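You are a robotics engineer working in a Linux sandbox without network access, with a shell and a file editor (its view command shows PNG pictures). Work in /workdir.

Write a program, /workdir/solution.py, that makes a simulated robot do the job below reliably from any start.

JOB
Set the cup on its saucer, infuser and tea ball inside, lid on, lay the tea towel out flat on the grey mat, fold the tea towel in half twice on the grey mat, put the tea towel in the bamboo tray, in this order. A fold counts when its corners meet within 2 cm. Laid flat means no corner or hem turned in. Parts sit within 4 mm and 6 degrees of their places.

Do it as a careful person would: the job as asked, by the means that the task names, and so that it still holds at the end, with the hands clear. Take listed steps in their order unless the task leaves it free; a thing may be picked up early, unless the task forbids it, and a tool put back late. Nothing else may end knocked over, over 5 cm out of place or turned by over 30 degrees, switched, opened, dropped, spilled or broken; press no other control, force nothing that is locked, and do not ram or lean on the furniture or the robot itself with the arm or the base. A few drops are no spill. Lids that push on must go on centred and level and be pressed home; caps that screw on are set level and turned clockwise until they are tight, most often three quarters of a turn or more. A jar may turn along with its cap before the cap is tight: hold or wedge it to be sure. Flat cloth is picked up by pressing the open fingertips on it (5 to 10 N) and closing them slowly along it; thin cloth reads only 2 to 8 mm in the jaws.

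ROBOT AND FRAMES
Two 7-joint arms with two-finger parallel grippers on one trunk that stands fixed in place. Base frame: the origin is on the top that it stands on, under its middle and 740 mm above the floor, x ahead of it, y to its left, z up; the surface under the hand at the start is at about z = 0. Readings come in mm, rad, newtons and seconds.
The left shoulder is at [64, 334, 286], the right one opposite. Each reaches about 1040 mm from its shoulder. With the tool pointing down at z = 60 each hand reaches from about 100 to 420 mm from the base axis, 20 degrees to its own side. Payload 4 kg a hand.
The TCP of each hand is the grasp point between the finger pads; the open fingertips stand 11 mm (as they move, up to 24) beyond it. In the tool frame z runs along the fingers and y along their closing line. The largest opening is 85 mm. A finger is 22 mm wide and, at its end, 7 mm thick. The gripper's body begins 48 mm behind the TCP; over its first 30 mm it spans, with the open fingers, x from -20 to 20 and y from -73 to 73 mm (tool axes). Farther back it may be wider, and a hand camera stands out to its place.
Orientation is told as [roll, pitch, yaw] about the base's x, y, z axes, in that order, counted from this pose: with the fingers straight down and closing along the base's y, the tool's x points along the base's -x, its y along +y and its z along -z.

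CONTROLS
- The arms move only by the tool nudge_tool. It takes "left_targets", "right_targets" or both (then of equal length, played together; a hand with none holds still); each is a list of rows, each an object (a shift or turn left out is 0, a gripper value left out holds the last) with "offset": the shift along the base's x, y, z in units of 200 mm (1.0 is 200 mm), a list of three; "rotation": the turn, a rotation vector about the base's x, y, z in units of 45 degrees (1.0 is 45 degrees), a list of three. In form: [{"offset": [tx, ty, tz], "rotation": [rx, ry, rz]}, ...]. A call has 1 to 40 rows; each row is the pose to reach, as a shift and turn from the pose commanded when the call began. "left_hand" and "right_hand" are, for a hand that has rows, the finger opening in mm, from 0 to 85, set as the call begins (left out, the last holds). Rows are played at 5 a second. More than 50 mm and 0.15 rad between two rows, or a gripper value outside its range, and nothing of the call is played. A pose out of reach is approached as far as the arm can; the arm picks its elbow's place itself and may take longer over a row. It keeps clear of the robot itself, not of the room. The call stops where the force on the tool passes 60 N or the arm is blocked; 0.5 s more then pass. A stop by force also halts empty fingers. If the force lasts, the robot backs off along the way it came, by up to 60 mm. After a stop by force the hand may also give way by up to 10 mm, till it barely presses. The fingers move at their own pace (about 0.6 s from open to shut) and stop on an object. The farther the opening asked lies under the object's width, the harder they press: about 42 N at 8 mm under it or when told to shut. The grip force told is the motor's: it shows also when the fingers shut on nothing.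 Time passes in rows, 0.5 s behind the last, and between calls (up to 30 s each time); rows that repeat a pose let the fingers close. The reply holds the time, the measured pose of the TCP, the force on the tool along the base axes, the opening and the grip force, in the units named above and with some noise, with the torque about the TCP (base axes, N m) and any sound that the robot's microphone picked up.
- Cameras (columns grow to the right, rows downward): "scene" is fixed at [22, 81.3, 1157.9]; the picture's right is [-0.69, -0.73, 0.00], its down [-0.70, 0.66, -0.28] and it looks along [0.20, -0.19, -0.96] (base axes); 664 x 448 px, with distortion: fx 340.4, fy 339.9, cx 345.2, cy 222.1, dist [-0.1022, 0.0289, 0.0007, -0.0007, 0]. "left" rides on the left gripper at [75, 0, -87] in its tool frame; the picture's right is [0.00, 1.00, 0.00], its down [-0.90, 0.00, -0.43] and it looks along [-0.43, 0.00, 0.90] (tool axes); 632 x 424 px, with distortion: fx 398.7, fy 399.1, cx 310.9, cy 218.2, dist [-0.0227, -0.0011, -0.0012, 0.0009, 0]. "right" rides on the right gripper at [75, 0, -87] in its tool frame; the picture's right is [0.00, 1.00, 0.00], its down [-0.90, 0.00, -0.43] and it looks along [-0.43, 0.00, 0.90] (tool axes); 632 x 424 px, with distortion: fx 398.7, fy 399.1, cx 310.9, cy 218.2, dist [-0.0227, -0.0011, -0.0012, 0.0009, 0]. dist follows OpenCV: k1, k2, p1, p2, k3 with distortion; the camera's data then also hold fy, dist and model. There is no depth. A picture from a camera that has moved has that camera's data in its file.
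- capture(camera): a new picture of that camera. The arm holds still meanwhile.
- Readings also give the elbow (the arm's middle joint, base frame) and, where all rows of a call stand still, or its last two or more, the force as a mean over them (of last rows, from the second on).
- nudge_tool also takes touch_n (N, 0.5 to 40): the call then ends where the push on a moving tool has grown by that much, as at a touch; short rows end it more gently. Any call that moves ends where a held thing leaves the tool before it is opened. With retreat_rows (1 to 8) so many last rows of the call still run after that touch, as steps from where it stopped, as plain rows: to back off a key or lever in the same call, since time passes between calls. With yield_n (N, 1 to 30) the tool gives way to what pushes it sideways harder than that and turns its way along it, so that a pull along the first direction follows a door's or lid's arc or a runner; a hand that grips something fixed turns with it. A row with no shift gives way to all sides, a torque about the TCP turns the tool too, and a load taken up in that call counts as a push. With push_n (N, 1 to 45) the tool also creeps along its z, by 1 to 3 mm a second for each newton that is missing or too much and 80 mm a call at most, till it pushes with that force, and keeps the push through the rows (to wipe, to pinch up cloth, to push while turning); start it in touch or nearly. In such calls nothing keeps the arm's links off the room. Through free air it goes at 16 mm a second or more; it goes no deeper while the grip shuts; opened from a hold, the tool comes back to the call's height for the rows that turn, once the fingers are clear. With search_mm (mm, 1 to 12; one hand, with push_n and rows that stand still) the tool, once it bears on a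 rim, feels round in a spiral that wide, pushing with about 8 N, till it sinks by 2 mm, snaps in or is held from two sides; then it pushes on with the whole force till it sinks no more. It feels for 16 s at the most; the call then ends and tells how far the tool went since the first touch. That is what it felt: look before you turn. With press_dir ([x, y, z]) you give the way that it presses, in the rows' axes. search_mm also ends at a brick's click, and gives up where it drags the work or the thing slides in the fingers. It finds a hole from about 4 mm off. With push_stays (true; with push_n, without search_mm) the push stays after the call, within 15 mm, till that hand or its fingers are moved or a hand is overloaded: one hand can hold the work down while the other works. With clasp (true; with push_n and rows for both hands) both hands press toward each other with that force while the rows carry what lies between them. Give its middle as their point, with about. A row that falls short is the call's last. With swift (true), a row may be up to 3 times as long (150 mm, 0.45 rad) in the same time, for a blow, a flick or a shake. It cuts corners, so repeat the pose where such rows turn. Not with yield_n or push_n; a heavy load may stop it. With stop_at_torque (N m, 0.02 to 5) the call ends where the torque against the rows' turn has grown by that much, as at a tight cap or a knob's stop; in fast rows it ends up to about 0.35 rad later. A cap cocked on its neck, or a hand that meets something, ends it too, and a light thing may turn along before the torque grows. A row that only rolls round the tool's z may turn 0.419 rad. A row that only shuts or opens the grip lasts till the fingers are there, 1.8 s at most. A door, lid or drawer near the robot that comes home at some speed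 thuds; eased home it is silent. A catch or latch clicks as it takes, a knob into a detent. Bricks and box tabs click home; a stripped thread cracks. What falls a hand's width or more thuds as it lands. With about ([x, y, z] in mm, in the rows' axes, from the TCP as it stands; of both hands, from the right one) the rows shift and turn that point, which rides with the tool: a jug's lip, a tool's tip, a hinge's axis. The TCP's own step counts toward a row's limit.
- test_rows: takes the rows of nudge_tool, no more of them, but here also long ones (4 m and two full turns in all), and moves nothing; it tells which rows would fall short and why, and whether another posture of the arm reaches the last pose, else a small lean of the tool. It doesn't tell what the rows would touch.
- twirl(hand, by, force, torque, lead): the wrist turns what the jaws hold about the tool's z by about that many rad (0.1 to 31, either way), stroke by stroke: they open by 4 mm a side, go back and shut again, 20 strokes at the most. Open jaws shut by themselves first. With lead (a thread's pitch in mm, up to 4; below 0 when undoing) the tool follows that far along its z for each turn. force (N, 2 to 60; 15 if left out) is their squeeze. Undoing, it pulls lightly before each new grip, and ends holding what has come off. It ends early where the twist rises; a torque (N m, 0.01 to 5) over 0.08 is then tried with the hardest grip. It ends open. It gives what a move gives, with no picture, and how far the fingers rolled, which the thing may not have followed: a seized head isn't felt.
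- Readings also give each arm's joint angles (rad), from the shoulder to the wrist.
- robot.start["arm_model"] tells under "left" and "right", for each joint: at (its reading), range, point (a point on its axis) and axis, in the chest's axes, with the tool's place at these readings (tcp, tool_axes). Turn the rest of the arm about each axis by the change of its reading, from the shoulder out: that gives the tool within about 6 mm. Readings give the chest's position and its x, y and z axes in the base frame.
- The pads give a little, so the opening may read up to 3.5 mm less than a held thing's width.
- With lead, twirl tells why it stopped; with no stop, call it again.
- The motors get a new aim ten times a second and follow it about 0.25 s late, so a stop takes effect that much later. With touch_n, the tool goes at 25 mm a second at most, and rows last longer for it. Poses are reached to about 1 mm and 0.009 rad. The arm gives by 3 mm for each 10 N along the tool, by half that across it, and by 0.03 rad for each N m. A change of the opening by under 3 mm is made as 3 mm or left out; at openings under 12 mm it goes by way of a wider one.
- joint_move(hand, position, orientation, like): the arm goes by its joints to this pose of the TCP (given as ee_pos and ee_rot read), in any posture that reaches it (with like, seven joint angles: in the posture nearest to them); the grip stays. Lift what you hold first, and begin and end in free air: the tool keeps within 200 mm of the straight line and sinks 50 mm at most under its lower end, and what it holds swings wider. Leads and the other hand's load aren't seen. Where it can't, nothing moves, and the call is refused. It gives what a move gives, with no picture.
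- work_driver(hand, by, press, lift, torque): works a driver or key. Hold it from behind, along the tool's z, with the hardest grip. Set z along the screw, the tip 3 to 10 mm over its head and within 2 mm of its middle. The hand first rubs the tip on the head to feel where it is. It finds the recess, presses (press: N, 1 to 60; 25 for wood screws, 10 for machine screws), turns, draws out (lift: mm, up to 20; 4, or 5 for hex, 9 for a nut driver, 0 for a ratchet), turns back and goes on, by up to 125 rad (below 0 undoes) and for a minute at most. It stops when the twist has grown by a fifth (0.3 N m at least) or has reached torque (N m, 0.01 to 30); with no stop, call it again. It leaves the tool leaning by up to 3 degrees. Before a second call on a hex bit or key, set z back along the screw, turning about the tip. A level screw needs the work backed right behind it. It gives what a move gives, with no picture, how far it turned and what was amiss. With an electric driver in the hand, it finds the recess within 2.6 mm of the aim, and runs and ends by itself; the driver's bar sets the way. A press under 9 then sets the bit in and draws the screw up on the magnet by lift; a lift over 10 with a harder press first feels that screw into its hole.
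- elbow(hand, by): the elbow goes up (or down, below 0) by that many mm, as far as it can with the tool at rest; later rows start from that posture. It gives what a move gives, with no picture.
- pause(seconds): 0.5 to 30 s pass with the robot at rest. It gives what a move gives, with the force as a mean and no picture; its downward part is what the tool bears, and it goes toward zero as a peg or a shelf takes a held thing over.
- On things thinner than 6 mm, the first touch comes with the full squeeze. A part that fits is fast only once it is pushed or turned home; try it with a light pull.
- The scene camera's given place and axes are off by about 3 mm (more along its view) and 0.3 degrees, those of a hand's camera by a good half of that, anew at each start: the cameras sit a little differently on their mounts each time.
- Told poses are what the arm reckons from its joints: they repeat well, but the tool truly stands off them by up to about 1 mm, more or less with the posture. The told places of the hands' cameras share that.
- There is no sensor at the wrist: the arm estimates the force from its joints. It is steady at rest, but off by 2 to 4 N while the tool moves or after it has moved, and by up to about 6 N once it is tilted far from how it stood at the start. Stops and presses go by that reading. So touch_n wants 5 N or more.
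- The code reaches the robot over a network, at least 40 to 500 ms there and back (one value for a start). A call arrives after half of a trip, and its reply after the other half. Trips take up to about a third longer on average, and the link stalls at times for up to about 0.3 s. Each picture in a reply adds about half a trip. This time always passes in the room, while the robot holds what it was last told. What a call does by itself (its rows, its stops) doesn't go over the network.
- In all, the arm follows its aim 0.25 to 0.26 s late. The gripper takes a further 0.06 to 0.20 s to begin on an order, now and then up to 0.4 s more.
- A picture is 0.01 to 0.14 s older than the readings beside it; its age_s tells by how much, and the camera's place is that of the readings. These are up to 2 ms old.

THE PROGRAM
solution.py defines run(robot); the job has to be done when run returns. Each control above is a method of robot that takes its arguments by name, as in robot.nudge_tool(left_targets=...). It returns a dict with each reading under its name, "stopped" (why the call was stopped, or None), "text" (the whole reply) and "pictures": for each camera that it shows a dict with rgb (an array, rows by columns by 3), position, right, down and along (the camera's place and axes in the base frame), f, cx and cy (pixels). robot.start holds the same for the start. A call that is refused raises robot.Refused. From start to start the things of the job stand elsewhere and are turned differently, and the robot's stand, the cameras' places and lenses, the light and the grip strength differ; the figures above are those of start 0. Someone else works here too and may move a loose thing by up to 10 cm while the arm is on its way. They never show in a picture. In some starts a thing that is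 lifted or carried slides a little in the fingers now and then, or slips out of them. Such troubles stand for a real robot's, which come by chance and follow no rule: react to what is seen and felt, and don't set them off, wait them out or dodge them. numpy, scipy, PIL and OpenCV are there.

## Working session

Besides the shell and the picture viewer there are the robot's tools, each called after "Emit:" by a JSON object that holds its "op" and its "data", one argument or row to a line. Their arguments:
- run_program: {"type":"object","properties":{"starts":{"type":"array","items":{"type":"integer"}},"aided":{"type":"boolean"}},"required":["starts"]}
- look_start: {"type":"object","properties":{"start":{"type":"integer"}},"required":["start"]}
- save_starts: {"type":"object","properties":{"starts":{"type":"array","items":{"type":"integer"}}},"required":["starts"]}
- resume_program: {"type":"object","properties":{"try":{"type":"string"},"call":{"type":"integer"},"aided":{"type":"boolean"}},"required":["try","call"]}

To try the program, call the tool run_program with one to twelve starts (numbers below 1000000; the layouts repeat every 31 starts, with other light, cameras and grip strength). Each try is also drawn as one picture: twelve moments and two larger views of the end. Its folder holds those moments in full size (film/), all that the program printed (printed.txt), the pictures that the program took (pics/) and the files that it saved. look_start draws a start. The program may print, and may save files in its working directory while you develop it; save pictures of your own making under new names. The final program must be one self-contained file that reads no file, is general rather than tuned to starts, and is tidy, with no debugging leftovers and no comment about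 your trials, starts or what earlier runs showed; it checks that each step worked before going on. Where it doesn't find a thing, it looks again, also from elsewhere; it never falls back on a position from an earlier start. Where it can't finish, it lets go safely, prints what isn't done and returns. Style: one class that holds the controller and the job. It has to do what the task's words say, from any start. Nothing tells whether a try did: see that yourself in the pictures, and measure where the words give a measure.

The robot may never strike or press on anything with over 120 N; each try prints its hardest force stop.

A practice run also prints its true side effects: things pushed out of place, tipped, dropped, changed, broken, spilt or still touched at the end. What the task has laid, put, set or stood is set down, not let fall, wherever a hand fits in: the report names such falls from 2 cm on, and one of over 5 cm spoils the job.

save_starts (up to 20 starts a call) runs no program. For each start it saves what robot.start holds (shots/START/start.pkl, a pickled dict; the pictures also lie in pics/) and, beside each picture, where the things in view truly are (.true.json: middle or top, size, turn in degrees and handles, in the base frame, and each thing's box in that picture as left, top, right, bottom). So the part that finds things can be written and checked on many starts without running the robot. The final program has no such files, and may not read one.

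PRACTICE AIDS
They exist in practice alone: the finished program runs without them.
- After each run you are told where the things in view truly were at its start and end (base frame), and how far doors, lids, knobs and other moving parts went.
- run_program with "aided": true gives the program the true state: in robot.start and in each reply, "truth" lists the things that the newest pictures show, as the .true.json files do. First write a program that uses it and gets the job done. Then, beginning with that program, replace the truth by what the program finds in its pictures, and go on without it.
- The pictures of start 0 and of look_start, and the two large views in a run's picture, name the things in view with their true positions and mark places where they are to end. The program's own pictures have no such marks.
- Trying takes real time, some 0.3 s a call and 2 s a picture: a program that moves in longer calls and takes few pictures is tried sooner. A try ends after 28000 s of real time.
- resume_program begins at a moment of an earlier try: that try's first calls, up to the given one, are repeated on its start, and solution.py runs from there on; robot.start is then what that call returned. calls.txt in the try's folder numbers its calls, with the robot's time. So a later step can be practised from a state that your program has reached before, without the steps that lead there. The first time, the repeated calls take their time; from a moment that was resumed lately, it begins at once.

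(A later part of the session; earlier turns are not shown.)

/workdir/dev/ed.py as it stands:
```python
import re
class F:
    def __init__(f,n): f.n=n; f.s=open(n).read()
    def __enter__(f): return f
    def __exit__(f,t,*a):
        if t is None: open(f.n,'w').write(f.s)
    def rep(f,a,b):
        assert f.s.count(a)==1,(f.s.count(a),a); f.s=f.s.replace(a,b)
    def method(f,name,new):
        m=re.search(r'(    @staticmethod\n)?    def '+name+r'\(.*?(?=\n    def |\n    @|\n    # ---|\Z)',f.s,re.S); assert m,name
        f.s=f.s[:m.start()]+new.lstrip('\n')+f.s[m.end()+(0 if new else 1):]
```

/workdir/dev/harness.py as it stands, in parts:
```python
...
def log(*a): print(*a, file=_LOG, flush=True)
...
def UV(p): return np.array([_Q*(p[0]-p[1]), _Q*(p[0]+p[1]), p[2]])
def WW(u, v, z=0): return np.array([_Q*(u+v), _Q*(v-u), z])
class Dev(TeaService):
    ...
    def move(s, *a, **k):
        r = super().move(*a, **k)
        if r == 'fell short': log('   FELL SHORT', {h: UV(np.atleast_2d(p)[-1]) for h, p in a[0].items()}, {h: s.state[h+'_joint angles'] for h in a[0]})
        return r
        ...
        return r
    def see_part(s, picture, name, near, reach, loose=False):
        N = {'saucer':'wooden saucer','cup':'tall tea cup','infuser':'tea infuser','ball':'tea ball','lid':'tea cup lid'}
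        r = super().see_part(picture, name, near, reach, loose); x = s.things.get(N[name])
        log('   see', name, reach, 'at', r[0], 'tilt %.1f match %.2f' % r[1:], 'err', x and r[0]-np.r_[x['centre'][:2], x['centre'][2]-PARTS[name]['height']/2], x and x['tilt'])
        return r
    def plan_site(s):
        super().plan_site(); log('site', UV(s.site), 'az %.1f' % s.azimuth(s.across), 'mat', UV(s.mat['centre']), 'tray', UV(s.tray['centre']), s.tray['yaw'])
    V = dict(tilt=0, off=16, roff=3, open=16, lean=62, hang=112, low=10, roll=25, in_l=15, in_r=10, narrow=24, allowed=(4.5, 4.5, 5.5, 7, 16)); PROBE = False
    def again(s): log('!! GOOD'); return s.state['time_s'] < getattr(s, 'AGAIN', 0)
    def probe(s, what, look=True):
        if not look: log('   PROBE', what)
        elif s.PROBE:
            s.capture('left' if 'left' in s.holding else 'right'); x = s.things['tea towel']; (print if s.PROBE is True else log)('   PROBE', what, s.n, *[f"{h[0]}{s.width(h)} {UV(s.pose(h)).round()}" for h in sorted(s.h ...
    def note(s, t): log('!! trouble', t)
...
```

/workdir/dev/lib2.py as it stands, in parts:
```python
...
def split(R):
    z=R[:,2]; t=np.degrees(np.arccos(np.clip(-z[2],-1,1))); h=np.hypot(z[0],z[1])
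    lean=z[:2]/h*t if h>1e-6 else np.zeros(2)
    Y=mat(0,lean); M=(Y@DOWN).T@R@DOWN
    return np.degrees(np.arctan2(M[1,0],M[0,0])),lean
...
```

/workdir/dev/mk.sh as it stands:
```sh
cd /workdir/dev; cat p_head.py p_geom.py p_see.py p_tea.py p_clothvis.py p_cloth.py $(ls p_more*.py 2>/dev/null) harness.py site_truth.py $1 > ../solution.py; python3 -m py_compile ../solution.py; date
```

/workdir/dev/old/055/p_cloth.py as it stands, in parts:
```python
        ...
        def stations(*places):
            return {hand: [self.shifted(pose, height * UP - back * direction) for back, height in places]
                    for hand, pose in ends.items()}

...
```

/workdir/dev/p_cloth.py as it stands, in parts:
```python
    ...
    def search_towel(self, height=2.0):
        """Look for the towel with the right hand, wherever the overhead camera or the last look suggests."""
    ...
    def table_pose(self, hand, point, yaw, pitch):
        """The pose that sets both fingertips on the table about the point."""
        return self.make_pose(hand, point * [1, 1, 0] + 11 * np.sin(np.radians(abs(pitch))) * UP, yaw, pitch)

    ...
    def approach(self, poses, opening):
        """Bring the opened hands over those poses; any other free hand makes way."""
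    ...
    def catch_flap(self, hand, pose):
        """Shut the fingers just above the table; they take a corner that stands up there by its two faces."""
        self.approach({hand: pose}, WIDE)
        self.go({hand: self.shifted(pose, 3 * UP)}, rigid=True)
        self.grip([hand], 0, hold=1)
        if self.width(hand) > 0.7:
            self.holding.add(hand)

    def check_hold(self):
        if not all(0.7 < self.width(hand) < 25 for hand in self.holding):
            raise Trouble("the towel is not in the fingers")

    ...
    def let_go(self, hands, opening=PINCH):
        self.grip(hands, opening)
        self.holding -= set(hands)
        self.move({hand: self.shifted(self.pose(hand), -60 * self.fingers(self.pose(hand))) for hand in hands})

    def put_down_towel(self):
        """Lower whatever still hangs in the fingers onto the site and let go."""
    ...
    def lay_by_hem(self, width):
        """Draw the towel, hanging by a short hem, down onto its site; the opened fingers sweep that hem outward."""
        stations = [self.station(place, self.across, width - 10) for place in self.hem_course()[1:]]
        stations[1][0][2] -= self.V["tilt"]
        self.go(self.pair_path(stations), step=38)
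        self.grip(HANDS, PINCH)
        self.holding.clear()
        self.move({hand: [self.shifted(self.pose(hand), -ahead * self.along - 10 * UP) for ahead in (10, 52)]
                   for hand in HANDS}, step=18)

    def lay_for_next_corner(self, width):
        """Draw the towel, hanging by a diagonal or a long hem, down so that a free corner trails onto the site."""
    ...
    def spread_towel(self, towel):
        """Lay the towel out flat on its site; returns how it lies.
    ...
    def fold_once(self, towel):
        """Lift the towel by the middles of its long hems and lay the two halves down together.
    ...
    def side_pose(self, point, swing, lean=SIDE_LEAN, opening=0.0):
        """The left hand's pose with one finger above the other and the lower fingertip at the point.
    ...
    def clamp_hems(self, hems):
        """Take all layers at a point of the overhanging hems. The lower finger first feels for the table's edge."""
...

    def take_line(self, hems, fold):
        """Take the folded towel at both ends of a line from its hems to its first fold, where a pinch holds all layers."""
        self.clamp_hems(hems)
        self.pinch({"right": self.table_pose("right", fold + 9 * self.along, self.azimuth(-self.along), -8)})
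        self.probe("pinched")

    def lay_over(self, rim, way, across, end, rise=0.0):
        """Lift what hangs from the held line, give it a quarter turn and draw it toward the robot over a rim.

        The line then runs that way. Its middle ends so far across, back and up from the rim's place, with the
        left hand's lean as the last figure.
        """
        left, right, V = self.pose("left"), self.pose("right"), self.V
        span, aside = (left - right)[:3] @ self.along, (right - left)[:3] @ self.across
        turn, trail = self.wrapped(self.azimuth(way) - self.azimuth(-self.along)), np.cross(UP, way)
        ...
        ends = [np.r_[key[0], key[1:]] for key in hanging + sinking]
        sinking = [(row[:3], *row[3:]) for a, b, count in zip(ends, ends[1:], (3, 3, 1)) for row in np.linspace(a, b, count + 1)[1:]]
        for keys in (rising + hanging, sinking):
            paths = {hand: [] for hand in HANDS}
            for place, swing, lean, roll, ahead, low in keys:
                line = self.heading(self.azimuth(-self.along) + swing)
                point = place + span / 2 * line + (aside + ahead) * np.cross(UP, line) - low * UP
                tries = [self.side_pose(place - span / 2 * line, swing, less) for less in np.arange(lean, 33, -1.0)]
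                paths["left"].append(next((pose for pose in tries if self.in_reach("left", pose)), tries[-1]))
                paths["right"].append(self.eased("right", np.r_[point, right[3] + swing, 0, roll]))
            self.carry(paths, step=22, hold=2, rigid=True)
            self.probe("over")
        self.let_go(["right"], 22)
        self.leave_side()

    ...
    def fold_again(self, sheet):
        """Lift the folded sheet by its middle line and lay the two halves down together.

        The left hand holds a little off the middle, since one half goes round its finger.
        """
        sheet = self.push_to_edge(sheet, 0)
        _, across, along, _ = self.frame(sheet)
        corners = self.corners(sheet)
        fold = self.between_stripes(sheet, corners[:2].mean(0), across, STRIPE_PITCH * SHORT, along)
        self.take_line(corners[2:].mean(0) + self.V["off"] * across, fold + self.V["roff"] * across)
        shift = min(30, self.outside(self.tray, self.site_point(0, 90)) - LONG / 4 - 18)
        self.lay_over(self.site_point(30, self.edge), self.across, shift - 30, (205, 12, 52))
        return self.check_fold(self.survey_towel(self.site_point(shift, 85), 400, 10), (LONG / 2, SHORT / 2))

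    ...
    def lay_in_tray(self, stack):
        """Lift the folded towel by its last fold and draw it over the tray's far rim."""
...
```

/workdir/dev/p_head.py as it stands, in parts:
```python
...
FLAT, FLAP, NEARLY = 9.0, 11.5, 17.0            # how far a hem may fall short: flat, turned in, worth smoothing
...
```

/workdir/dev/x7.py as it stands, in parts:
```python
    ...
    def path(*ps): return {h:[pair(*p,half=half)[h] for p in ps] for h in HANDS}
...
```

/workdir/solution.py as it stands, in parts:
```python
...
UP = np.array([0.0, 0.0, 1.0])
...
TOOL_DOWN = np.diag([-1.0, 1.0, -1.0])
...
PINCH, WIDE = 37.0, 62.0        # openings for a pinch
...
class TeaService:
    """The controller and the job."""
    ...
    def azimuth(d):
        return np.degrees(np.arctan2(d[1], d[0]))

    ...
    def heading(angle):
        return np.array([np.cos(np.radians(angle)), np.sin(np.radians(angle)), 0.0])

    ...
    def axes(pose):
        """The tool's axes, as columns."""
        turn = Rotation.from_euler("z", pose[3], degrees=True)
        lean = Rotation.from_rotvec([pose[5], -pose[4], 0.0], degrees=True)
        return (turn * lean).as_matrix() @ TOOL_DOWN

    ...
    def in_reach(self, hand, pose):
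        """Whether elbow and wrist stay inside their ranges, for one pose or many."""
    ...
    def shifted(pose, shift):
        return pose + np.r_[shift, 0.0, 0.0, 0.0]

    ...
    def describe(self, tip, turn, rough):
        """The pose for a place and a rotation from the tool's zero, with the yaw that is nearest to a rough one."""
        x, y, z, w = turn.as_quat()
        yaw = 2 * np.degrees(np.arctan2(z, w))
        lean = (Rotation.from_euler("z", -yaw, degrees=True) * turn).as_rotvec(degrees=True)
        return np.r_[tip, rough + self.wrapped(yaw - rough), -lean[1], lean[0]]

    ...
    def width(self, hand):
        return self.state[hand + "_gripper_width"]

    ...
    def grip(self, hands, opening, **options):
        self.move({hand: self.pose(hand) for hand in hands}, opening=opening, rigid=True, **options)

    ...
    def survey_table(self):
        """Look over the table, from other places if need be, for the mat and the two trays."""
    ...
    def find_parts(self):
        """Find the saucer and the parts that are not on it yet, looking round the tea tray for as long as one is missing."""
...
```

```bash
cd /workdir/runs; cat > ../dev/sum.sh <<'EOF'
cd /workdir/runs; for d in $1_start*; do echo "== $d $(grep -m1 variant $d/log.txt)"; grep -E "^>> (drag|take_open|lay_for|lay_by|smooth|fold_once|fold_again|lay_in|catch)|trouble|DONE|<< pull|FLAT\?|near\?|FELL" $d/log.txt | sed -e 's/>> //' -e 's/drag_by_corner/D/' -e 's/take_open_hem/T/' -e 's/lay_for_next_corner.*/N/' -e 's/lay_by_hem.*/H/' -e 's/smooth_corners/S/' -e 's/<< pull_taut \([0-9]*\).*/\1/' -e 's/   FLAT? \([A-Za-z]\).*shear \([-0-9.]*\).*/flat=\1(\2)/' -e 's/   near? \([A-Za-z]\).*shear \([-0-9.]*\).*/n\1(\2)/' -e 's/!! trouble /!/' -e 's/catch_flap.*/cf/' -e 's/   FELL.*/FELL/' |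 cut -c1-60 | tr '\n' ' '; echo; grep -E "TRUE (fold|lay)|fold size" $d/log.txt | awk '/fold size/{s=$0; sub(/.*fold size/,"",s); sub(/at .*az/,"az",s); next} {print $0, "|", s}' | cut -c8-200; done
EOF
bash ../dev/sum.sh 139
```

```text
== 139_start125 >> variant 25 27
D 431 N 257 H nT(2.2) S flat=T(2.6) fold_once fold_again lay_in_tray DONE 340.7 
 fold_once spread 13 [[12, 6], [1, -1], [5, 0]] 0.5 15.0 |  [302.6 180.9] fill 0.941 az -44.7
 fold_again spread 19 [[1, 6, -3, -3], [6, -12, 4, 2], [1, 8, 2, 8]] 0.26 26.0 |  [186.4 149.7] fill 0.919 az -39.7
 lay_in_tray spread 21 [[-3, 4, -3, 2], [10, -9, 0, 0], [5, 9, 8, 11]] 0.27 22.0 |  [174.8 152. ] fill 0.947 az -44.7
== 139_start129 >> variant 45 40
D 423 N 329 N 213 H 271 H nT(-0.5) S flat=T(-0.4) fold_once fold_again lay_in_tray DONE 386.5 
 fold_once spread 15 [[7, 0], [-1, 0], [13, 9]] 0.5 16.0 |  [297.7 179.7] fill 0.960 az -45.3
 fold_again spread 34 [[13, 3, -8, -8], [16, -17, -1, 1], [1, 2, 10, 21]] 0.27 21.0 |  [182.7 156.6] fill 0.932 az -46.2
 lay_in_tray spread 34 [[8, -5, -1, -2], [13, -18, -1, 7], [5, 7, 19, 27]] 0.27 27.0 |  [176.1 155.6] fill 0.936 az -45.0
== 139_start131 >> variant 65 27
D 458 N 254 H 272 H nT(-1.3) S flat=T(-1.2) fold_once fold_again lay_in_tray DONE 374.0 
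 fold_once spread 6 [[-1, -4], [1, 5], [5, -1]] 0.5 10.0 |  [299.2 180.1] fill 0.970 az -44.7
 fold_again spread 29 [[2, 12, -7, -7], [-1, -14, 7, 8], [1, 5, 5, 7]] 0.27 32.0 |  [185.  155.3] fill 0.928 az -42.0
 lay_in_tray spread 25 [[1, 10, -4, -7], [3, -12, 2, 7], [5, 8, 12, 10]] 0.28 21.0 |  [180.3 155.8] fill 0.925 az -38.6
== 139_start134 >> variant 25 40
D 453 N 312 N !no second corner is in reach D 440 N 253 H nF(1.6) T 1 270 H nT(-1.4) S flat=T(-1.2) fold_once fold_again lay_in_tray DONE 420.5 
 fold_once spread 8 [[-4, -6], [1, 3], [0, -3]] 0.51 10.0 |  [298.7 178.3] fill 0.967 az -45.6
 fold_again spread 33 [[0, 16, -8, -9], [-5, -12, 7, 10], [3, 11, 6, 7]] 0.27 32.0 |  [185.7 154.4] fill 0.918 az -39.9
 lay_in_tray spread 30 [[-1, 13, -5, -7], [-1, -12, 3, 10], [7, 15, 11, 9]] 0.27 22.0 |  [180.9 153.4] fill 0.925 az -40.9
== 139_start148 >> variant 45 27
D !the towel is not in the fingers D 454 N 319 N 234 H 233 H !time DONE 249.8 
== 139_start154 >> variant 65 40
D 457 N 320 N 221 H 224 H nF(-5.0) T 1 278 H nF(-0.1) T 1 262 H !time DONE 250.2 
== 139_start157 >> variant 25 27
D 429 N 253 H nT(1.0) S flat=T(1.7) fold_once fold_again lay_in_tray DONE 321.9 
 fold_once spread 8 [[8, 6], [-1, 3], [2, 4]] 0.51 9.0 |  [301.2 182.2] fill 0.950 az -45.2
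 fold_again spread 20 [[1, 8, -2, -6], [6, -11, 2, 4], [1, 10, 1, 12]] 0.26 27.0 |  [186.9 154.3] fill 0.919 az -39.3
 lay_in_tray spread 21 [[-6, -3, 7, 2], [10, -8, -5, 3], [6, 13, 13, 17]] 0.27 22.0 |  [182.4 154. ] fill 0.920 az -40.9
== 139_start164 >> variant 45 40
D !the towel is not in the fingers D 459 N 252 H nF(2.2) T 1 cf 268 H nT(-0.9) S flat=F(-0.8) T -1 cf 278 H !time DONE 278.7 
== 139_start170 >> variant 65 27
D !the towel is not in the fingers D 392 N !no second corner is in reach D 404 N 322 N 163 H D 467 N 320 N 249 H !time DONE 353.7 
== 139_start175 >> variant 25 40
D 395 N 272 H nT(1.2) S flat=T(1.6) fold_once fold_again lay_in_tray DONE 304.0 
 fold_once spread 9 [[9, 4], [1, 1], [2, 1]] 0.51 14.0 |  [300.6 179.7] fill 0.951 az -45.6
 fold_again spread 21 [[0, 6, -5, -2], [8, -12, 1, 2], [3, 4, 4, 7]] 0.26 24.0 |  [180.1 151.6] fill 0.942 az -38.7
 lay_in_tray spread 18 [[-6, -2, 1, 8], [8, -9, 2, 0], [7, 10, 12, 13]] 0.27 25.0 |  [177.  150.7] fill 0.936 az -46.0
== 139_start180 >> variant 45 27
D 465 N 258 H nT(1.8) S flat=T(1.8) fold_once fold_again !the towel is not in the fingers DONE 253.0 
 fold_once spread 13 [[11, 8], [0, 1], [6, 2]] 0.51 11.0 |  [306.9 181.5] fill 0.940 az -44.9
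== 139_start183 >> variant 65 40
D 421 N 263 H nF(-0.9) T 1 270 H nT(-1.1) S flat=T(-1.0) fold_once fold_again lay_in_tray DONE 361.1 
 fold_once spread 13 [[-3, -8], [1, 2], [7, 10]] 0.51 11.0 |  [299.3 178.5] fill 0.968 az -44.3
 fold_again spread 19 [[2, 7, -6, -3], [-3, -7, 3, 6], [1, 6, 3, 15]] 0.26 24.0 |  [182.4 148.1] fill 0.947 az -40.4
 lay_in_tray spread 24 [[2, 6, -6, -2], [-5, -10, 8, 7], [5, 10, 6, 24]] 0.26 25.0 |  [181.7 146.4] fill 0.939 az -41.4
```

```bash
cd /workdir/dev; cat > f2.py <<'EOF'
import re,glob,sys,numpy as np
for d in sorted(sum([glob.glob(f'/workdir/runs/{r}_start*') for r in sys.argv[1:]],[])):
    L=open(d+'/log.txt').read()
    for part in L.split('>> fold_again')[1:]:
        part=part.split('>> lay_in_tray')[0].split('!! trouble')[0]
        P=[l for l in part.split('\n') if 'PROBE' in l]
        if len(P)<4: continue
        def parse(l):
            hs=[np.array(x.split(),float) for x in re.findall(r'[lr][0-9.]+ \[([^\]]*)\]',l)]
            return hs,np.array(eval(l[l.index('[['):]))
        (l0,),c0=parse(P[0]); (l1,r1),c1=parse(P[1]); (l2,r2),c2=parse(P[2]); (l3,r3),c3=parse(P[3])
        mid=c0[:,0].mean()
        w=re.findall(r'[lr]([0-9.]+) \[',P[3])
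        T=re.search(r'TRUE fold_again spread (\d+) (\[\[.*\]\])',part)
        e=np.array(eval(T.group(2))) if T else np.zeros((3,4))
        print(d[-12:],'s',c0[0,0]-c0[1,0],c0[3,0]-c0[2,0],'offL %.1f'%(l0[0]-mid),'top %.1f'%(l0[0]-c0[[0,3],0].mean()),'in %.1f'%(l0[0]-c0[[1,2],0].mean()),'aside %.0f'%(r1[0]-l0[0]),'w',w,'hang',(l2[2]-c2[:,2]).astype(int),'len',(c3[:,1]-l3[1]).astype(int),'u',(c3[:,0]-l3[0]).astype(int),'pair %.0f %.0f'%((e[1,:2].sum()-e[1,2:].sum())/2,(e[0,:2].sum()-e[0,2:].sum())/2),T and T.group(1))
EOF
python3 f2.py 133 134 135 136 137 138 139; sed -n '/>> fold_again/,$p' ../runs/139_start180/log.txt | cut -c1-200 | tail -28
```

```text
136_start163 s 12 5 offL 12.2 top 8.0 in 16.5 aside -9 w ['2.4', '2.7'] hang [120 138 105 100] len [100 120 108 109] u [-38 -37 -45 -42] pair 0 6 20
138_start125 s 2 12 offL 16.0 top 12.5 in 19.5 aside -14 w ['2.5', '4.3'] hang [127 137 108 102] len [100 120  97 103] u [-40 -38 -22 -52] pair -11 -2 28
138_start125 s -8 -8 offL 13.5 top 17.5 in 9.5 aside -13 w ['2.5', '4.7'] hang [137 139 108  91] len [114 117 104  88] u [-38 -30 -47 -25] pair -18 3 30
138_start129 s 2 2 offL 10.5 top 9.5 in 11.5 aside -10 w ['2.9', '3.3'] hang [124 126 105 102] len [ 95 102 107 110] u [-43 -43 -47 -46] pair 10 1 20
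138_start131 s 8 5 offL 12.2 top 9.0 in 15.5 aside -12 w ['2.8', '3.7'] hang [118 133 104  97] len [ 99 121 110 109] u [-43 -41 -47 -48] pair 0 6 21
138_start134 s -5 -6 offL 10.8 top 13.5 in 8.0 aside -9 w ['2.4', '3.9'] hang [119 125 104  94] len [ 96 104 111 109] u [-47 -38 -42 -38] pair 10 -5 18
138_start148 s 7 1 offL 13.0 top 11.0 in 15.0 aside -14 w ['2.9', '3.2'] hang [126 132 102  94] len [ 97 116 104 104] u [-44 -43 -48 -49] pair 0 4 18
138_start164 s 7 6 offL 11.2 top 8.0 in 14.5 aside -11 w ['2.4', '4.0'] hang [118 132 105  96] len [ 98 119 103 106] u [-47 -42 -52 -53] pair -5 10 19
138_start170 s 6 3 offL 13.2 top 11.0 in 15.5 aside -10 w ['2.9', '4.8'] hang [124 136 111 102] len [ 99 119 106 104] u [-44 -41 -48 -51] pair -3 8 21
138_start175 s -7 -5 offL 11.5 top 14.5 in 8.5 aside -13 w ['2.5', '4.5'] hang [115 122 105  94] len [ 91  98 115 114] u [-53 -14 -36 -36] pair 20 -2 40
138_start180 s 5 0 offL 14.8 top 13.5 in 16.0 aside -15 w ['1.7', '2.0'] hang [129 145 134  97] len [102 125 121  82] u [-30 -24 -22 -46] pair -10 8 46
138_start180 s 9 11 offL 13.5 top 8.5 in 18.5 aside -9 w ['2.4', '2.0'] hang [122 139 101 104] len [ 99 118 101 106] u [-40 -29 -38 -41] pair -4 6 22
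138_start183 s 7 3 offL 10.0 top 7.5 in 12.5 aside -10 w ['2.9', '3.6'] hang [122 137 105  99] len [100 121 100 101] u [-41 -37 -49 -50] pair -9 12 25
139_start125 s 12 6 offL 14.0 top 9.5 in 18.5 aside -10 w ['2.8', '3.1'] hang [124 138 104 102] len [ 99 118 102 102] u [-37 -34 -41 -41] pair -6 6 19
139_start129 s 10 0 offL 13.5 top 11.0 in 16.0 aside -13 w ['2.4', '3.5'] hang [102 142 107 104] len [ 92 123 106 104] u [-15 -28 -37 -37] pair -0 16 34
139_start131 s -2 -5 offL 15.8 top 17.5 in 14.0 aside -14 w ['2.8', '3.9'] hang [132 143 105  96] len [110 124 101 100] u [-29 -20 -37 -37] pair -15 14 29
139_start134 s -3 -6 offL 14.8 top 17.0 in 12.5 aside -14 w ['2.4', '3.6'] hang [134 143 107  95] len [111 120  97  94] u [-33 -20 -41 -42] pair -17 16 33
139_start157 s 7 7 offL 12.5 top 9.0 in 16.0 aside -10 w ['2.3', '3.2'] hang [122 138 111 106] len [ 97 116 101  99] u [-34 -30 -37 -41] pair -6 8 20
139_start175 s 9 4 offL 14.2 top 11.0 in 17.5 aside -12 w ['2.5', '3.2'] hang [122 140 108 102] len [100 120 107 105] u [-37 -33 -43 -41] pair -4 6 21
139_start183 s -4 -6 offL 13.5 top 16.0 in 11.0 aside -10 w ['2.4', '3.6'] hang [133 136 108  92] len [108 113 101  96] u [-39 -35 -44 -42] pair -10 9 19
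#81 t=199.6  L[144.4 463.2 240.3] tw180 [-0.  0.] w85.3 F[ 0 -1  1] R[369.  272.7 156. ] tw191 [0. 0.] w84.7 F[1 1 0] E[338.   6. 653.]
#82 t=201.2  L[145.5 462.5 240. ] tw180 [-0.  0.] w85.3 F[ 1 -1  1] R[369.1 259.3 299.8] tw192 [-12.  -0.] w84.7 F[ 0  0 -1] E[ 313. -112.  697.]
#83 cap right [[216, 356, -2], [513, 353, -9], [521, 356, -5], [226, 358, 4]] 0.51 11.0
   seen 11 whole True area 0.478 [([516, 184], 0.43), ([522, 355], 0.36), ([217, 359], 0.54), ([223, 182], 0.58)]
   fold size [304.8 180.1] fill 0.941 at [369.7 272.8   0. ] az -44.8
   TRUE push_to_edge spread 12 [[11, 8], [2, 3], [6, 4]] 0.51 11.0
#84 t=204.3  L[145.3 462.7 239.9] tw180 [-0.  0.] w52.4 F[ 1 -1  2] R[724.6 -31.8 299.2] tw180 [ 0. -0.] w52.0 F[0 0 0] E[ 424. -109.  671.]
#85 t=210.5 joint_move L[368.8 299.3 170. ] tw268 [-0. 55.] w52.4 F[0 1 2] [0.599, 0.476, -0.134, 2.353, 0.028, -0.639, -1.503]
#86 t=214.9  L[384.  354.2   1.8] tw172 [ 0. 58.] w52.4 F[ 0 -1  0]
#87 t=217.6  L[385.2 327.6   2.6] tw175 [ 0. 58.] w52.4 F[0 0 0] stopped in row 10 (left hand): the force on the tool changed by as much as was asked; the 
#88 t=219.3  L[385.2 333.4  21.4] tw174 [-0. 58.] w52.4 F[ 0  0 -1]
#89 t=221.0  L[383.9 343.2   8.4] tw173 [-0. 58.] w2.4 F[0 0 1]
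#90 cap left [[217, 357, -3], [509, 354, -10], [518, 359, -3], [228, 359, 4]] 0.5 18.0
   PROBE clamped 20 90 l2.4 [384. 343.   8.] [[228, 359, 4], [217, 357, -3], [509, 354, -10], [518, 359, -3]]
>> pinch
#91 t=224.1  R[371.4 194.3 151. ] tw194 [-8.  0.] w37.1 F[ 1  0 -1] E[329. -84. 689.]
#92 t=225.4  R[372.7 194.4  13.9] tw194 [-8. -0.] w36.7 F[0 0 1] E[366.  27. 634.]
#93 t=227.1  R[374.2 195.6   1.6] tw194 [-8. -0.] w37.1 F[0 0 1] E[369.  38. 626.] stopped in row 5 (right hand): the force on the tool changed by as much as was asked; the 
#94 t=233.0  R[374.2 197.2   2.9] tw194 [-8.  0.] w0.0 F[1 0 8] E[364.  39. 627.]
!! trouble the towel is not in the fingers
#95 t=234.7  R[374.  197.3   3. ] tw194 [-8.  0.] w36.7 F[ 0 -1 -1] E[363.  38. 627.]
#96 t=235.9  R[373.3 185.9  57.2] tw194 [-8.  0.] w36.7 F[1 0 0] E[354. -15. 661.]
#97 t=239.2  R[724.7 -31.1 300.2] tw180 [-0. -0.] w36.7 F[ 0  0 -1] E[ 424. -113.  672.]
#98 t=240.7  L[383.9 343.    8.5] tw173 [-0. 58.] w16.3 F[ 0 -1  1]
#99 t=246.8  L[369.3 298.2 170.6] tw268 [ 0. 55.] w16.3 F[-1  0  0]
#100 t=253.0 joint_move L[145.2 463.4 240.5] tw180 [-0.  0.] w16.3 F[-2  1  2] [0.248, 0.23, -0.031, 1.738, 0.009, 1.175, -0.003]
DONE 253.0
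real 791
```

```bash
cd /workdir/dev; mkdir -p old/139; cp p_*.py harness.py old/139/
cat > e2.py <<'EOF'
from ed import F
with F('p_cloth.py') as f:
    f.rep('''        stations[1][0][2] -= self.V["tilt"]
''','''        stations[1][0][2] -= (width - 10) * np.tan(np.radians(self.V["tilt"]))
''')
    f.method('take_line','''    def take_line(self, hems, fold):
        """Take the folded towel at both ends of a line from its hems to its first fold, where a pinch holds all layers."""
        self.clamp_hems(hems)
        for opening in (32, 40, 26):
            self.press_and_shut({"right": self.table_pose("right", fold + 8 * self.along, self.azimuth(-self.along), -8)}, opening)
            if self.width("right") > 1.2:
                break
            self.let_go(["right"], opening)
        self.holding.add("right")
        self.check_hold()
        self.probe("pinched")
''')
    f.method('pinch','''    def press_and_shut(self, poses, opening):
        """Press the open fingertips on the cloth and shut them."""
        self.approach(poses, opening)
        for hand, pose in poses.items():
            self.holding.add(hand)
            self.move({hand: self.shifted(pose, -10 * UP)}, step=5, rigid=True, touch_n=6)
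            self.grip([hand], 0, hold=1, push_n=8)
            if self.width(hand) < 0.7:
                return self.missed.append(pose)

    def pinch(self, poses, opening=PINCH):
        self.press_and_shut(poses, opening)
        self.check_hold()
''')
    f.rep('''def lay_over(self, rim, way, across, end, rise=0.0):''','''def lay_over(self, rim, way, across, end, rise=0.0, dip=0.0):''')
    f.rep('''                paths["left"].append(next((pose for pose in tries if self.in_reach("left", pose)), tries[-1]))
''','''                pose = next((pose for pose in tries if self.in_reach("left", pose)), tries[-1])
                tip = Rotation.from_rotvec(dip * swing / turn * np.clip((place[2] - 30) / 50, 0, 1) * line, degrees=True)
                paths["left"].append(self.describe(pose[:3], tip * Rotation.from_matrix(self.axes(pose) @ TOOL_DOWN), pose[3]))
''')
    f.rep('''shift - 30, (205, 12, 52))''','''shift - 30, (205, 12, 52), dip=self.V["dip"])''')
with F('harness.py') as f:
    f.rep('tilt=0, off=16, roff=3','tilt=15, dip=0, off=12, roff=1')
    f.rep('in_l=15','in_l=40')
EOF
python3 e2.py && cat > z2.py <<'EOF'
def experiment(s):
    n=int(os.getcwd().split('start')[-1]); s.PROBE=2
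    k=[125,129,131,134,136,145,157,163,155,175,180,183].index(n)
    s.V=dict(s.V,tilt=[13.5,15.5,18][k%3],dip=[0,8][k%2]); log('>> variant',s.V['tilt'],s.V['dip'])
    s.LIMIT=240; s.survey_table(); s.find_parts()
    try:
        s.plan_site(); t=s.spread_towel(s.search_towel()); s.lay_in_tray(s.fold_again(s.fold_once(t)))
    except Trouble as t: s.note(t); s.put_down_towel()
    log('DONE',s.state['time_s'])
EOF
bash mk.sh z2.py; cd /tmp; python3 - <<'EOF'
import sys; sys.path.insert(0,'/workdir')
import solution as S, numpy as np
from scipy.spatial.transform import Rotation
s=S.TeaService.__new__(S.TeaService); s.shoulder={"left": np.array([60.0, 330.0, 286.0]), "right": np.array([60.0, -330.0, 286.0])}
s.across=s.heading(-45); s.along=s.heading(45); s.site=S.WW(370,130)
p=s.side_pose(S.WW(330,380,112),90,55); tip=Rotation.from_rotvec(8*s.across,degrees=True)
q=s.describe(p[:3], tip*Rotation.from_matrix(s.axes(p)@S.TOOL_DOWN), p[3]); print(p,q)
for z in (p,q): print([S.UV(a).round(2).tolist() for a in s.axes(z).T])
EOF
```

```text
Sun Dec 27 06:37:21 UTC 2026
[502.   35.4 112.  225.    0.   55. ] [502.   35.4 112.  220.8  -9.4  54.6]
[[0.0, 1.0, 0.0], [0.57, -0.0, 0.82], [0.82, -0.0, -0.57]]
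[[-0.0, 0.99, 0.14], [0.57, -0.11, 0.81], [0.82, 0.08, -0.57]]
```

Emit:
{"op": "run_program", "data": {
  "starts": [125,129,131,134,136,145,157,163,155,175,180,183],
  "aided": true
}}

```text
start 125: the program ran to its end; ended at 337 s after 149 calls; force stops 0; side effects: none; picture: runs/140_start125/film.png
truly, at the start (base frame, mm): wooden saucer middle [117.0, -133.0, 8.0], turned -60.0 degrees; tall tea cup middle [160.0, 39.0, 39.0], turned 42.0 degrees; tea infuser middle [99.0, 108.0, 29.0], turned 42.0 degrees; tea ball middle [170.0, 171.0, 16.0], turned 42.0 degrees; tea cup lid middle [231.0, 103.0, 19.0], turned 42.0 degrees; tea towel middle [531.0, -667.0, 18.0], its own corners [[549.0, -780.0, 1.0], [497.0, -696.0, 3.0], [507.0, -511.0, 1.0], [498.0, -713.0, 6.0]], 20% lying open; grey mat top [300.0, -223.0, 0.0], turned 135.0 degrees; towel basket top [629.0, -344.0, 4.0], turned 134.0 degrees; bamboo tray middle [629.0, -344.0, 14.0], turned 134.0 degrees; black tray middle [164.0, 103.0, 7.0], turned 132.0 degrees
truly, at the end (base frame, mm): wooden saucer middle [117.0, -133.0, 8.0], turned -60.0 degrees; tall tea cup middle [160.0, 39.0, 39.0], turned 42.0 degrees; tea infuser middle [99.0, 108.0, 29.0], turned 42.0 degrees; tea ball middle [170.0, 171.0, 16.0], turned 42.0 degrees; tea cup lid middle [231.0, 103.0, 19.0], turned 42.0 degrees; tea towel middle [613.0, -346.0, 9.0], its own corners [[606.0, -231.0, 13.0], [598.0, -239.0, 9.0], [601.0, -242.0, 15.0], [590.0, -240.0, 5.0]], 26% lying open; grey mat top [300.0, -223.0, 0.0], turned 135.0 degrees; towel basket top [629.0, -344.0, 4.0], turned 134.0 degrees; bamboo tray middle [629.0, -344.0, 14.0], turned 134.0 degrees; black tray middle [164.0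, 103.0, 7.0], turned 132.0 degrees

start 129: the program ran to its end; ended at 145 s after 57 calls; force stops 0; side effects: none; picture: runs/140_start129/film.png
truly, at the start (base frame, mm): wooden saucer middle [135.0, -119.0, 8.0], turned 115.0 degrees; tall tea cup middle [181.0, 44.0, 39.0], turned 46.0 degrees; tea infuser middle [115.0, 108.0, 29.0], turned 46.0 degrees; tea ball middle [180.0, 176.0, 16.0], turned 46.0 degrees; tea cup lid middle [247.0, 113.0, 19.0], turned 46.0 degrees; tea towel middle [475.0, -642.0, 17.0], its own corners [[579.0, -726.0, 1.0], [470.0, -665.0, 1.0], [389.0, -542.0, 1.0], [386.0, -724.0, 1.0]], 32% lying open; grey mat top [300.0, -223.0, 0.0], turned 135.0 degrees; towel basket top [623.0, -352.0, 4.0], turned 133.0 degrees; bamboo tray middle [623.0, -352.0, 14.0], turned 133.0 degrees
truly, at the end (base frame, mm): wooden saucer middle [135.0, -119.0, 8.0], turned 115.0 degrees; tall tea cup middle [181.0, 44.0, 39.0], turned 46.0 degrees; tea infuser middle [115.0, 108.0, 29.0], turned 46.0 degrees; tea ball middle [180.0, 176.0, 16.0], turned 46.0 degrees; tea cup lid middle [247.0, 113.0, 19.0], turned 46.0 degrees; tea towel middle [432.0, -133.0, 3.0], its own corners [[590.0, -178.0, 6.0], [380.0, 27.0, 5.0], [414.0, 35.0, 11.0], [588.0, -203.0, 8.0]], 52% lying open; grey mat top [300.0, -223.0, 0.0], turned 135.0 degrees; towel basket top [623.0, -352.0, 4.0], turned 133.0 degrees; black tray middle [180.0, 108.0, 7.0], turned 136.0 degrees; bamboo tray middle [623.0, -352.0, 14.0], turned 133.0 degrees

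start 131: the program ran to its end; ended at 380 s after 150 calls; force stops 0; side effects: none; picture: runs/140_start131/film.png
truly, at the start (base frame, mm): wooden saucer middle [73.0, -134.0, 8.0], turned -56.0 degrees; tall tea cup middle [213.0, 26.0, 39.0], turned 48.0 degrees; tea infuser middle [145.0, 87.0, 29.0], turned 48.0 degrees; tea ball middle [208.0, 158.0, 16.0], turned 48.0 degrees; tea cup lid middle [276.0, 97.0, 19.0], turned 48.0 degrees; tea towel middle [500.0, -614.0, 22.0], its own corners [[539.0, -705.0, 1.0], [477.0, -616.0, 1.0], [482.0, -472.0, 2.0], [453.0, -681.0, 22.0]], 19% lying open; grey mat top [300.0, -223.0, 0.0], turned 135.0 degrees; towel basket top [606.0, -327.0, 4.0], turned 138.0 degrees; bamboo tray middle [606.0, -327.0, 14.0], turned 138.0 degrees
truly, at the end (base frame, mm): wooden saucer middle [73.0, -134.0, 8.0], turned -56.0 degrees; tall tea cup middle [213.0, 26.0, 39.0], turned 48.0 degrees; tea infuser middle [145.0, 87.0, 29.0], turned 48.0 degrees; tea ball middle [208.0, 158.0, 16.0], turned 48.0 degrees; tea cup lid middle [276.0, 97.0, 19.0], turned 48.0 degrees; tea towel middle [592.0, -324.0, 8.0], its own corners [[574.0, -215.0, 12.0], [560.0, -219.0, 5.0], [558.0, -223.0, 25.0], [559.0, -227.0, 5.0]], 27% lying open; grey mat top [300.0, -223.0, 0.0], turned 135.0 degrees; towel basket top [606.0, -327.0, 4.0], turned 138.0 degrees; bamboo tray middle [606.0, -327.0, 14.0], turned 138.0 degrees; black tray middle [210.0, 89.0, 7.0], turned 138.0 degrees

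start 134: the program ran to its end; ended at 346 s after 157 calls; force stops 0; side effects: none; picture: runs/140_start134/film.png
truly, at the start (base frame, mm): wooden saucer middle [89.0, -119.0, 8.0], turned -100.0 degrees; tall tea cup middle [209.0, 31.0, 39.0], turned 59.0 degrees; tea infuser middle [131.0, 78.0, 29.0], turned 59.0 degrees; tea ball middle [179.0, 159.0, 16.0], turned 59.0 degrees; tea cup lid middle [258.0, 112.0, 19.0], turned 59.0 degrees; tea towel middle [581.0, -656.0, 18.0], its own corners [[640.0, -762.0, 1.0], [571.0, -669.0, 1.0], [521.0, -505.0, 1.0], [599.0, -690.0, 46.0]], 21% lying open; grey mat top [300.0, -223.0, 0.0], turned 135.0 degrees; towel basket top [621.0, -339.0, 4.0], turned 136.0 degrees; black tray middle [194.0, 92.0, 7.0], turned 149.0 degrees; bamboo tray middle [621.0, -339.0, 14.0], turned 136.0 degrees
truly, at the end (base frame, mm): wooden saucer middle [89.0, -119.0, 8.0], turned -100.0 degrees; tall tea cup middle [209.0, 31.0, 39.0], turned 59.0 degrees; tea infuser middle [131.0, 78.0, 29.0], turned 59.0 degrees; tea ball middle [179.0, 159.0, 16.0], turned 59.0 degrees; tea cup lid middle [258.0, 112.0, 19.0], turned 59.0 degrees; tea towel middle [606.0, -338.0, 8.0], its own corners [[579.0, -232.0, 5.0], [582.0, -230.0, 9.0], [585.0, -227.0, 6.0], [592.0, -232.0, 8.0]], 26% lying open; grey mat top [300.0, -223.0, 0.0], turned 135.0 degrees; towel basket top [621.0, -339.0, 4.0], turned 136.0 degrees; bamboo tray middle [621.0, -339.0, 14.0], turned 136.0 degrees; black tray middle [194.0, 92.0, 7.0], turned 149.0 degrees

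start 136: the program ran to its end; ended at 342 s after 149 calls; force stops 0; side effects: none; picture: runs/140_start136/film.png
truly, at the start (base frame, mm): wooden saucer middle [120.0, -109.0, 8.0], turned 180.0 degrees; tall tea cup middle [193.0, 30.0, 39.0], turned 42.0 degrees; tea infuser middle [131.0, 99.0, 29.0], turned 42.0 degrees; tea ball middle [202.0, 162.0, 16.0], turned 42.0 degrees; tea cup lid middle [263.0, 94.0, 19.0], turned 42.0 degrees; tea towel middle [512.0, -603.0, 18.0], its own corners [[577.0, -720.0, 1.0], [515.0, -625.0, 1.0], [523.0, -476.0, 1.0], [602.0, -557.0, 3.0]], 25% lying open; grey mat top [301.0, -223.0, 0.0], turned 135.0 degrees; towel basket top [615.0, -346.0, 4.0], turned 135.0 degrees; bamboo tray middle [615.0, -346.0, 14.0], turned 135.0 degrees
truly, at the end (base frame, mm): wooden saucer middle [120.0, -109.0, 8.0], turned 180.0 degrees; tall tea cup middle [193.0, 30.0, 39.0], turned 42.0 degrees; tea infuser middle [131.0, 99.0, 29.0], turned 42.0 degrees; tea ball middle [202.0, 162.0, 16.0], turned 42.0 degrees; tea cup lid middle [263.0, 94.0, 19.0], turned 42.0 degrees; tea towel middle [315.0, -239.0, 6.0], its own corners [[347.0, -363.0, 5.0], [114.0, -253.0, 18.0], [338.0, -110.0, 1.0], [515.0, -247.0, 1.0]], 66% lying open; grey mat top [301.0, -223.0, 0.0], turned 135.0 degrees; towel basket top [615.0, -346.0, 4.0], turned 135.0 degrees; bamboo tray middle [615.0, -346.0, 14.0], turned 135.0 degrees

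start 145: the program ran to its end; ended at 365 s after 143 calls; force stops 0; side effects: none; picture: runs/140_start145/film.png
truly, at the start (base frame, mm): wooden saucer middle [111.0, -116.0, 8.0], turned -131.0 degrees; tall tea cup middle [162.0, 50.0, 39.0], turned 44.0 degrees; tea infuser middle [98.0, 116.0, 29.0], turned 44.0 degrees; tea ball middle [166.0, 182.0, 16.0], turned 44.0 degrees; tea cup lid middle [231.0, 116.0, 19.0], turned 44.0 degrees; tea towel middle [493.0, -587.0, 18.0], its own corners [[548.0, -686.0, 1.0], [511.0, -594.0, 1.0], [427.0, -446.0, 1.0], [567.0, -536.0, 1.0]], 24% lying open; grey mat top [301.0, -223.0, 0.0], turned 135.0 degrees; towel basket top [649.0, -377.0, 4.0], turned 133.0 degrees; black tray middle [163.0, 114.0, 7.0], turned 134.0 degrees; bamboo tray middle [649.0, -377.0, 14.0], turned 133.0 degrees
truly, at the end (base frame, mm): wooden saucer middle [111.0, -116.0, 8.0], turned -131.0 degrees; tall tea cup middle [162.0, 50.0, 39.0], turned 44.0 degrees; tea infuser middle [98.0, 116.0, 29.0], turned 44.0 degrees; tea ball middle [166.0, 182.0, 16.0], turned 44.0 degrees; tea cup lid middle [231.0, 116.0, 19.0], turned 44.0 degrees; tea towel middle [638.0, -380.0, 9.0], its own corners [[627.0, -265.0, 15.0], [621.0, -277.0, 9.0], [628.0, -274.0, 13.0], [612.0, -275.0, 7.0]], 26% lying open; grey mat top [301.0, -223.0, 0.0], turned 135.0 degrees; towel basket top [649.0, -377.0, 4.0], turned 133.0 degrees; bamboo tray middle [649.0, -377.0, 14.0], turned 133.0 degrees; black tray middle [163.0, 114.0, 7.0], turned 134.0 degrees

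start 157: the program ran to its end; ended at 338 s after 149 calls; force stops 0; side effects: none; picture: runs/140_start157/film.png
truly, at the start (base frame, mm): wooden saucer middle [89.0, -151.0, 8.0], turned -84.0 degrees; tall tea cup middle [197.0, 22.0, 39.0], turned 53.0 degrees; tea infuser middle [124.0, 77.0, 29.0], turned 53.0 degrees; tea ball middle [182.0, 153.0, 16.0], turned 53.0 degrees; tea cup lid middle [255.0, 97.0, 19.0], turned 53.0 degrees; tea towel middle [506.0, -640.0, 26.0], its own corners [[569.0, -730.0, 1.0], [549.0, -663.0, 1.0], [432.0, -496.0, 1.0], [510.0, -682.0, 46.0]], 17% lying open; grey mat top [301.0, -223.0, 0.0], turned 135.0 degrees; towel basket top [617.0, -324.0, 4.0], turned 136.0 degrees; bamboo tray middle [617.0, -324.0, 14.0], turned 136.0 degrees
truly, at the end (base frame, mm): wooden saucer middle [89.0, -151.0, 8.0], turned -84.0 degrees; tall tea cup middle [197.0, 22.0, 39.0], turned 53.0 degrees; tea infuser middle [124.0, 77.0, 29.0], turned 53.0 degrees; tea ball middle [182.0, 153.0, 16.0], turned 53.0 degrees; tea cup lid middle [255.0, 97.0, 19.0], turned 53.0 degrees; tea towel middle [603.0, -321.0, 8.0], its own corners [[590.0, -211.0, 12.0], [576.0, -214.0, 5.0], [577.0, -214.0, 19.0], [574.0, -221.0, 5.0]], 26% lying open; grey mat top [301.0, -223.0, 0.0], turned 135.0 degrees; towel basket top [617.0, -324.0, 4.0], turned 136.0 degrees; bamboo tray middle [617.0, -324.0, 14.0], turned 136.0 degrees; black tray middle [189.0, 85.0, 7.0], turned 143.0 degrees

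start 163: the program ran to its end; ended at 469 s after 189 calls; force stops 0; side effects: none; picture: runs/140_start163/film.png
truly, at the start (base frame, mm): wooden saucer middle [105.0, -124.0, 8.0], turned 140.0 degrees; tall tea cup middle [158.0, 24.0, 39.0], turned 37.0 degrees; tea infuser middle [103.0, 97.0, 29.0], turned 37.0 degrees; tea ball middle [179.0, 154.0, 16.0], turned 37.0 degrees; tea cup lid middle [234.0, 81.0, 19.0], turned 37.0 degrees; tea towel middle [524.0, -594.0, 19.0], its own corners [[599.0, -714.0, 1.0], [497.0, -608.0, 1.0], [477.0, -455.0, 2.0], [502.0, -648.0, 23.0]], 21% lying open; grey mat top [301.0, -223.0, 0.0], turned 135.0 degrees; towel basket top [629.0, -343.0, 4.0], turned 136.0 degrees; black tray middle [167.0, 87.0, 7.0], turned 127.0 degrees; bamboo tray middle [629.0, -343.0, 14.0], turned 136.0 degrees
truly, at the end (base frame, mm): wooden saucer middle [105.0, -124.0, 8.0], turned 140.0 degrees; tall tea cup middle [158.0, 24.0, 39.0], turned 37.0 degrees; tea infuser middle [103.0, 97.0, 29.0], turned 37.0 degrees; tea ball middle [179.0, 154.0, 16.0], turned 37.0 degrees; tea cup lid middle [234.0, 81.0, 19.0], turned 37.0 degrees; tea towel middle [617.0, -340.0, 8.0], its own corners [[594.0, -235.0, 9.0], [583.0, -238.0, 9.0], [583.0, -233.0, 5.0], [605.0, -236.0, 18.0]], 27% lying open; grey mat top [301.0, -223.0, 0.0], turned 135.0 degrees; towel basket top [629.0, -343.0, 4.0], turned 136.0 degrees; bamboo tray middle [629.0, -343.0, 14.0], turned 136.0 degrees; black tray middle [167.0, 87.0, 7.0], turned 127.0 degrees

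start 155: the program ran to its end; ended at 403 s after 151 calls; force stops 0; side effects: none; picture: runs/140_start155/film.png
truly, at the start (base frame, mm): wooden saucer middle [119.0, -125.0, 8.0], turned -147.0 degrees; tall tea cup middle [198.0, 8.0, 39.0], turned 46.0 degrees; tea infuser middle [132.0, 72.0, 29.0], turned 46.0 degrees; tea cup lid middle [264.0, 76.0, 19.0], turned 46.0 degrees; tea towel middle [538.0, -618.0, 17.0], its own corners [[635.0, -722.0, 1.0], [507.0, -663.0, 5.0], [463.0, -480.0, 1.0], [614.0, -582.0, 1.0]], 25% lying open; grey mat top [300.0, -223.0, 0.0], turned 135.0 degrees; towel basket top [657.0, -372.0, 4.0], turned 135.0 degrees; black tray middle [197.0, 72.0, 7.0], turned 136.0 degrees
truly, at the end (base frame, mm): wooden saucer middle [119.0, -125.0, 8.0], turned -147.0 degrees; tall tea cup middle [198.0, 8.0, 39.0], turned 46.0 degrees; tea infuser middle [132.0, 72.0, 29.0], turned 46.0 degrees; tea ball middle [198.0, 140.0, 16.0], turned 46.0 degrees; tea cup lid middle [264.0, 76.0, 19.0], turned 46.0 degrees; tea towel middle [645.0, -372.0, 8.0], its own corners [[621.0, -264.0, 6.0], [625.0, -262.0, 10.0], [625.0, -260.0, 9.0], [628.0, -265.0, 8.0]], 26% lying open; grey mat top [300.0, -223.0, 0.0], turned 135.0 degrees; towel basket top [657.0, -372.0, 4.0], turned 135.0 degrees; bamboo tray middle [657.0, -372.0, 14.0], turned 135.0 degrees; black tray middle [197.0, 72.0, 7.0], turned 136.0 degrees

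start 175: the program ran to its end; ended at 310 s after 143 calls; force stops 0; side effects: none; picture: runs/140_start175/film.png
truly, at the start (base frame, mm): wooden saucer middle [80.0, -138.0, 8.0], turned -50.0 degrees; tall tea cup middle [204.0, 24.0, 39.0], turned 52.0 degrees; tea infuser middle [132.0, 81.0, 29.0], turned 52.0 degrees; tea ball middle [191.0, 156.0, 16.0], turned 52.0 degrees; tea cup lid middle [263.0, 99.0, 19.0], turned 52.0 degrees; tea towel middle [474.0, -576.0, 24.0], its own corners [[553.0, -658.0, 1.0], [464.0, -589.0, 1.0], [400.0, -447.0, 1.0], [462.0, -621.0, 50.0]], 19% lying open; grey mat top [300.0, -223.0, 0.0], turned 135.0 degrees; towel basket top [619.0, -336.0, 4.0], turned 131.0 degrees; bamboo tray middle [619.0, -336.0, 14.0], turned 131.0 degrees
truly, at the end (base frame, mm): wooden saucer middle [80.0, -138.0, 8.0], turned -50.0 degrees; tall tea cup middle [204.0, 24.0, 39.0], turned 52.0 degrees; tea infuser middle [132.0, 81.0, 29.0], turned 52.0 degrees; tea ball middle [191.0, 156.0, 16.0], turned 52.0 degrees; tea cup lid middle [263.0, 99.0, 19.0], turned 52.0 degrees; tea towel middle [608.0, -329.0, 8.0], its own corners [[605.0, -218.0, 11.0], [587.0, -221.0, 5.0], [591.0, -223.0, 10.0], [587.0, -229.0, 5.0]], 27% lying open; grey mat top [300.0, -223.0, 0.0], turned 135.0 degrees; towel basket top [619.0, -336.0, 4.0], turned 131.0 degrees; bamboo tray middle [619.0, -336.0, 14.0], turned 131.0 degrees; black tray middle [197.0, 88.0, 7.0], turned 142.0 degrees

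start 180: the program ran to its end; ended at 268 s after 113 calls; force stops 0; side effects: none; picture: runs/140_start180/film.png
truly, at the start (base frame, mm): wooden saucer middle [92.0, -77.0, 8.0], turned 132.0 degrees; tall tea cup middle [188.0, 22.0, 39.0], turned 40.0 degrees; tea infuser middle [129.0, 93.0, 29.0], turned 40.0 degrees; tea ball middle [202.0, 154.0, 16.0], turned 40.0 degrees; tea cup lid middle [261.0, 83.0, 19.0], turned 40.0 degrees; tea towel middle [484.0, -597.0, 17.0], its own corners [[569.0, -718.0, 1.0], [485.0, -611.0, 1.0], [437.0, -438.0, 1.0], [564.0, -557.0, 1.0]], 27% lying open; grey mat top [300.0, -223.0, 0.0], turned 135.0 degrees; towel basket top [622.0, -334.0, 4.0], turned 136.0 degrees; bamboo tray middle [622.0, -334.0, 14.0], turned 136.0 degrees
truly, at the end (base frame, mm): wooden saucer middle [92.0, -77.0, 8.0], turned 132.0 degrees; tall tea cup middle [188.0, 22.0, 39.0], turned 40.0 degrees; tea cup lid middle [261.0, 83.0, 19.0], turned 40.0 degrees; tea towel middle [408.0, -139.0, 4.0], its own corners [[371.0, -19.0, 11.0], [411.0, -42.0, 4.0], [406.0, -45.0, 7.0], [357.0, -31.0, 1.0]], 29% lying open; grey mat top [300.0, -223.0, 0.0], turned 135.0 degrees; towel basket top [622.0, -334.0, 4.0], turned 136.0 degrees; black tray middle [194.0, 86.0, 7.0], turned 130.0 degrees; bamboo tray middle [622.0, -334.0, 14.0], turned 136.0 degrees

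start 183: the program ran to its end; ended at 445 s after 184 calls; force stops 0; side effects: none; picture: runs/140_start183/film.png
truly, at the start (base frame, mm): wooden saucer middle [90.0, -145.0, 8.0], turned -174.0 degrees; tall tea cup middle [188.0, 46.0, 39.0], turned 54.0 degrees; tea infuser middle [113.0, 101.0, 29.0], turned 54.0 degrees; tea ball middle [170.0, 177.0, 16.0], turned 54.0 degrees; tea cup lid middle [244.0, 123.0, 19.0], turned 54.0 degrees; tea towel middle [543.0, -613.0, 17.0], its own corners [[595.0, -744.0, 3.0], [531.0, -641.0, 1.0], [484.0, -478.0, 1.0], [607.0, -604.0, 1.0]], 25% lying open; grey mat top [301.0, -223.0, 0.0], turned 135.0 degrees; towel basket top [615.0, -346.0, 4.0], turned 135.0 degrees; bamboo tray middle [615.0, -346.0, 14.0], turned 135.0 degrees; black tray middle [178.0, 109.0, 7.0], turned 144.0 degrees
truly, at the end (base frame, mm): wooden saucer middle [90.0, -145.0, 8.0], turned -174.0 degrees; tall tea cup middle [188.0, 46.0, 39.0], turned 54.0 degrees; tea infuser middle [113.0, 101.0, 29.0], turned 54.0 degrees; tea ball middle [170.0, 177.0, 16.0], turned 54.0 degrees; tea cup lid middle [244.0, 123.0, 19.0], turned 54.0 degrees; tea towel middle [593.0, -348.0, 9.0], its own corners [[563.0, -244.0, 9.0], [572.0, -242.0, 5.0], [566.0, -244.0, 5.0], [593.0, -244.0, 15.0]], 25% lying open; grey mat top [301.0, -223.0, 0.0], turned 135.0 degrees; towel basket top [615.0, -346.0, 4.0], turned 135.0 degrees; bamboo tray middle [615.0, -346.0, 14.0], turned 135.0 degrees; black tray middle [178.0, 109.0, 7.0], turned 144.0 degrees
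```

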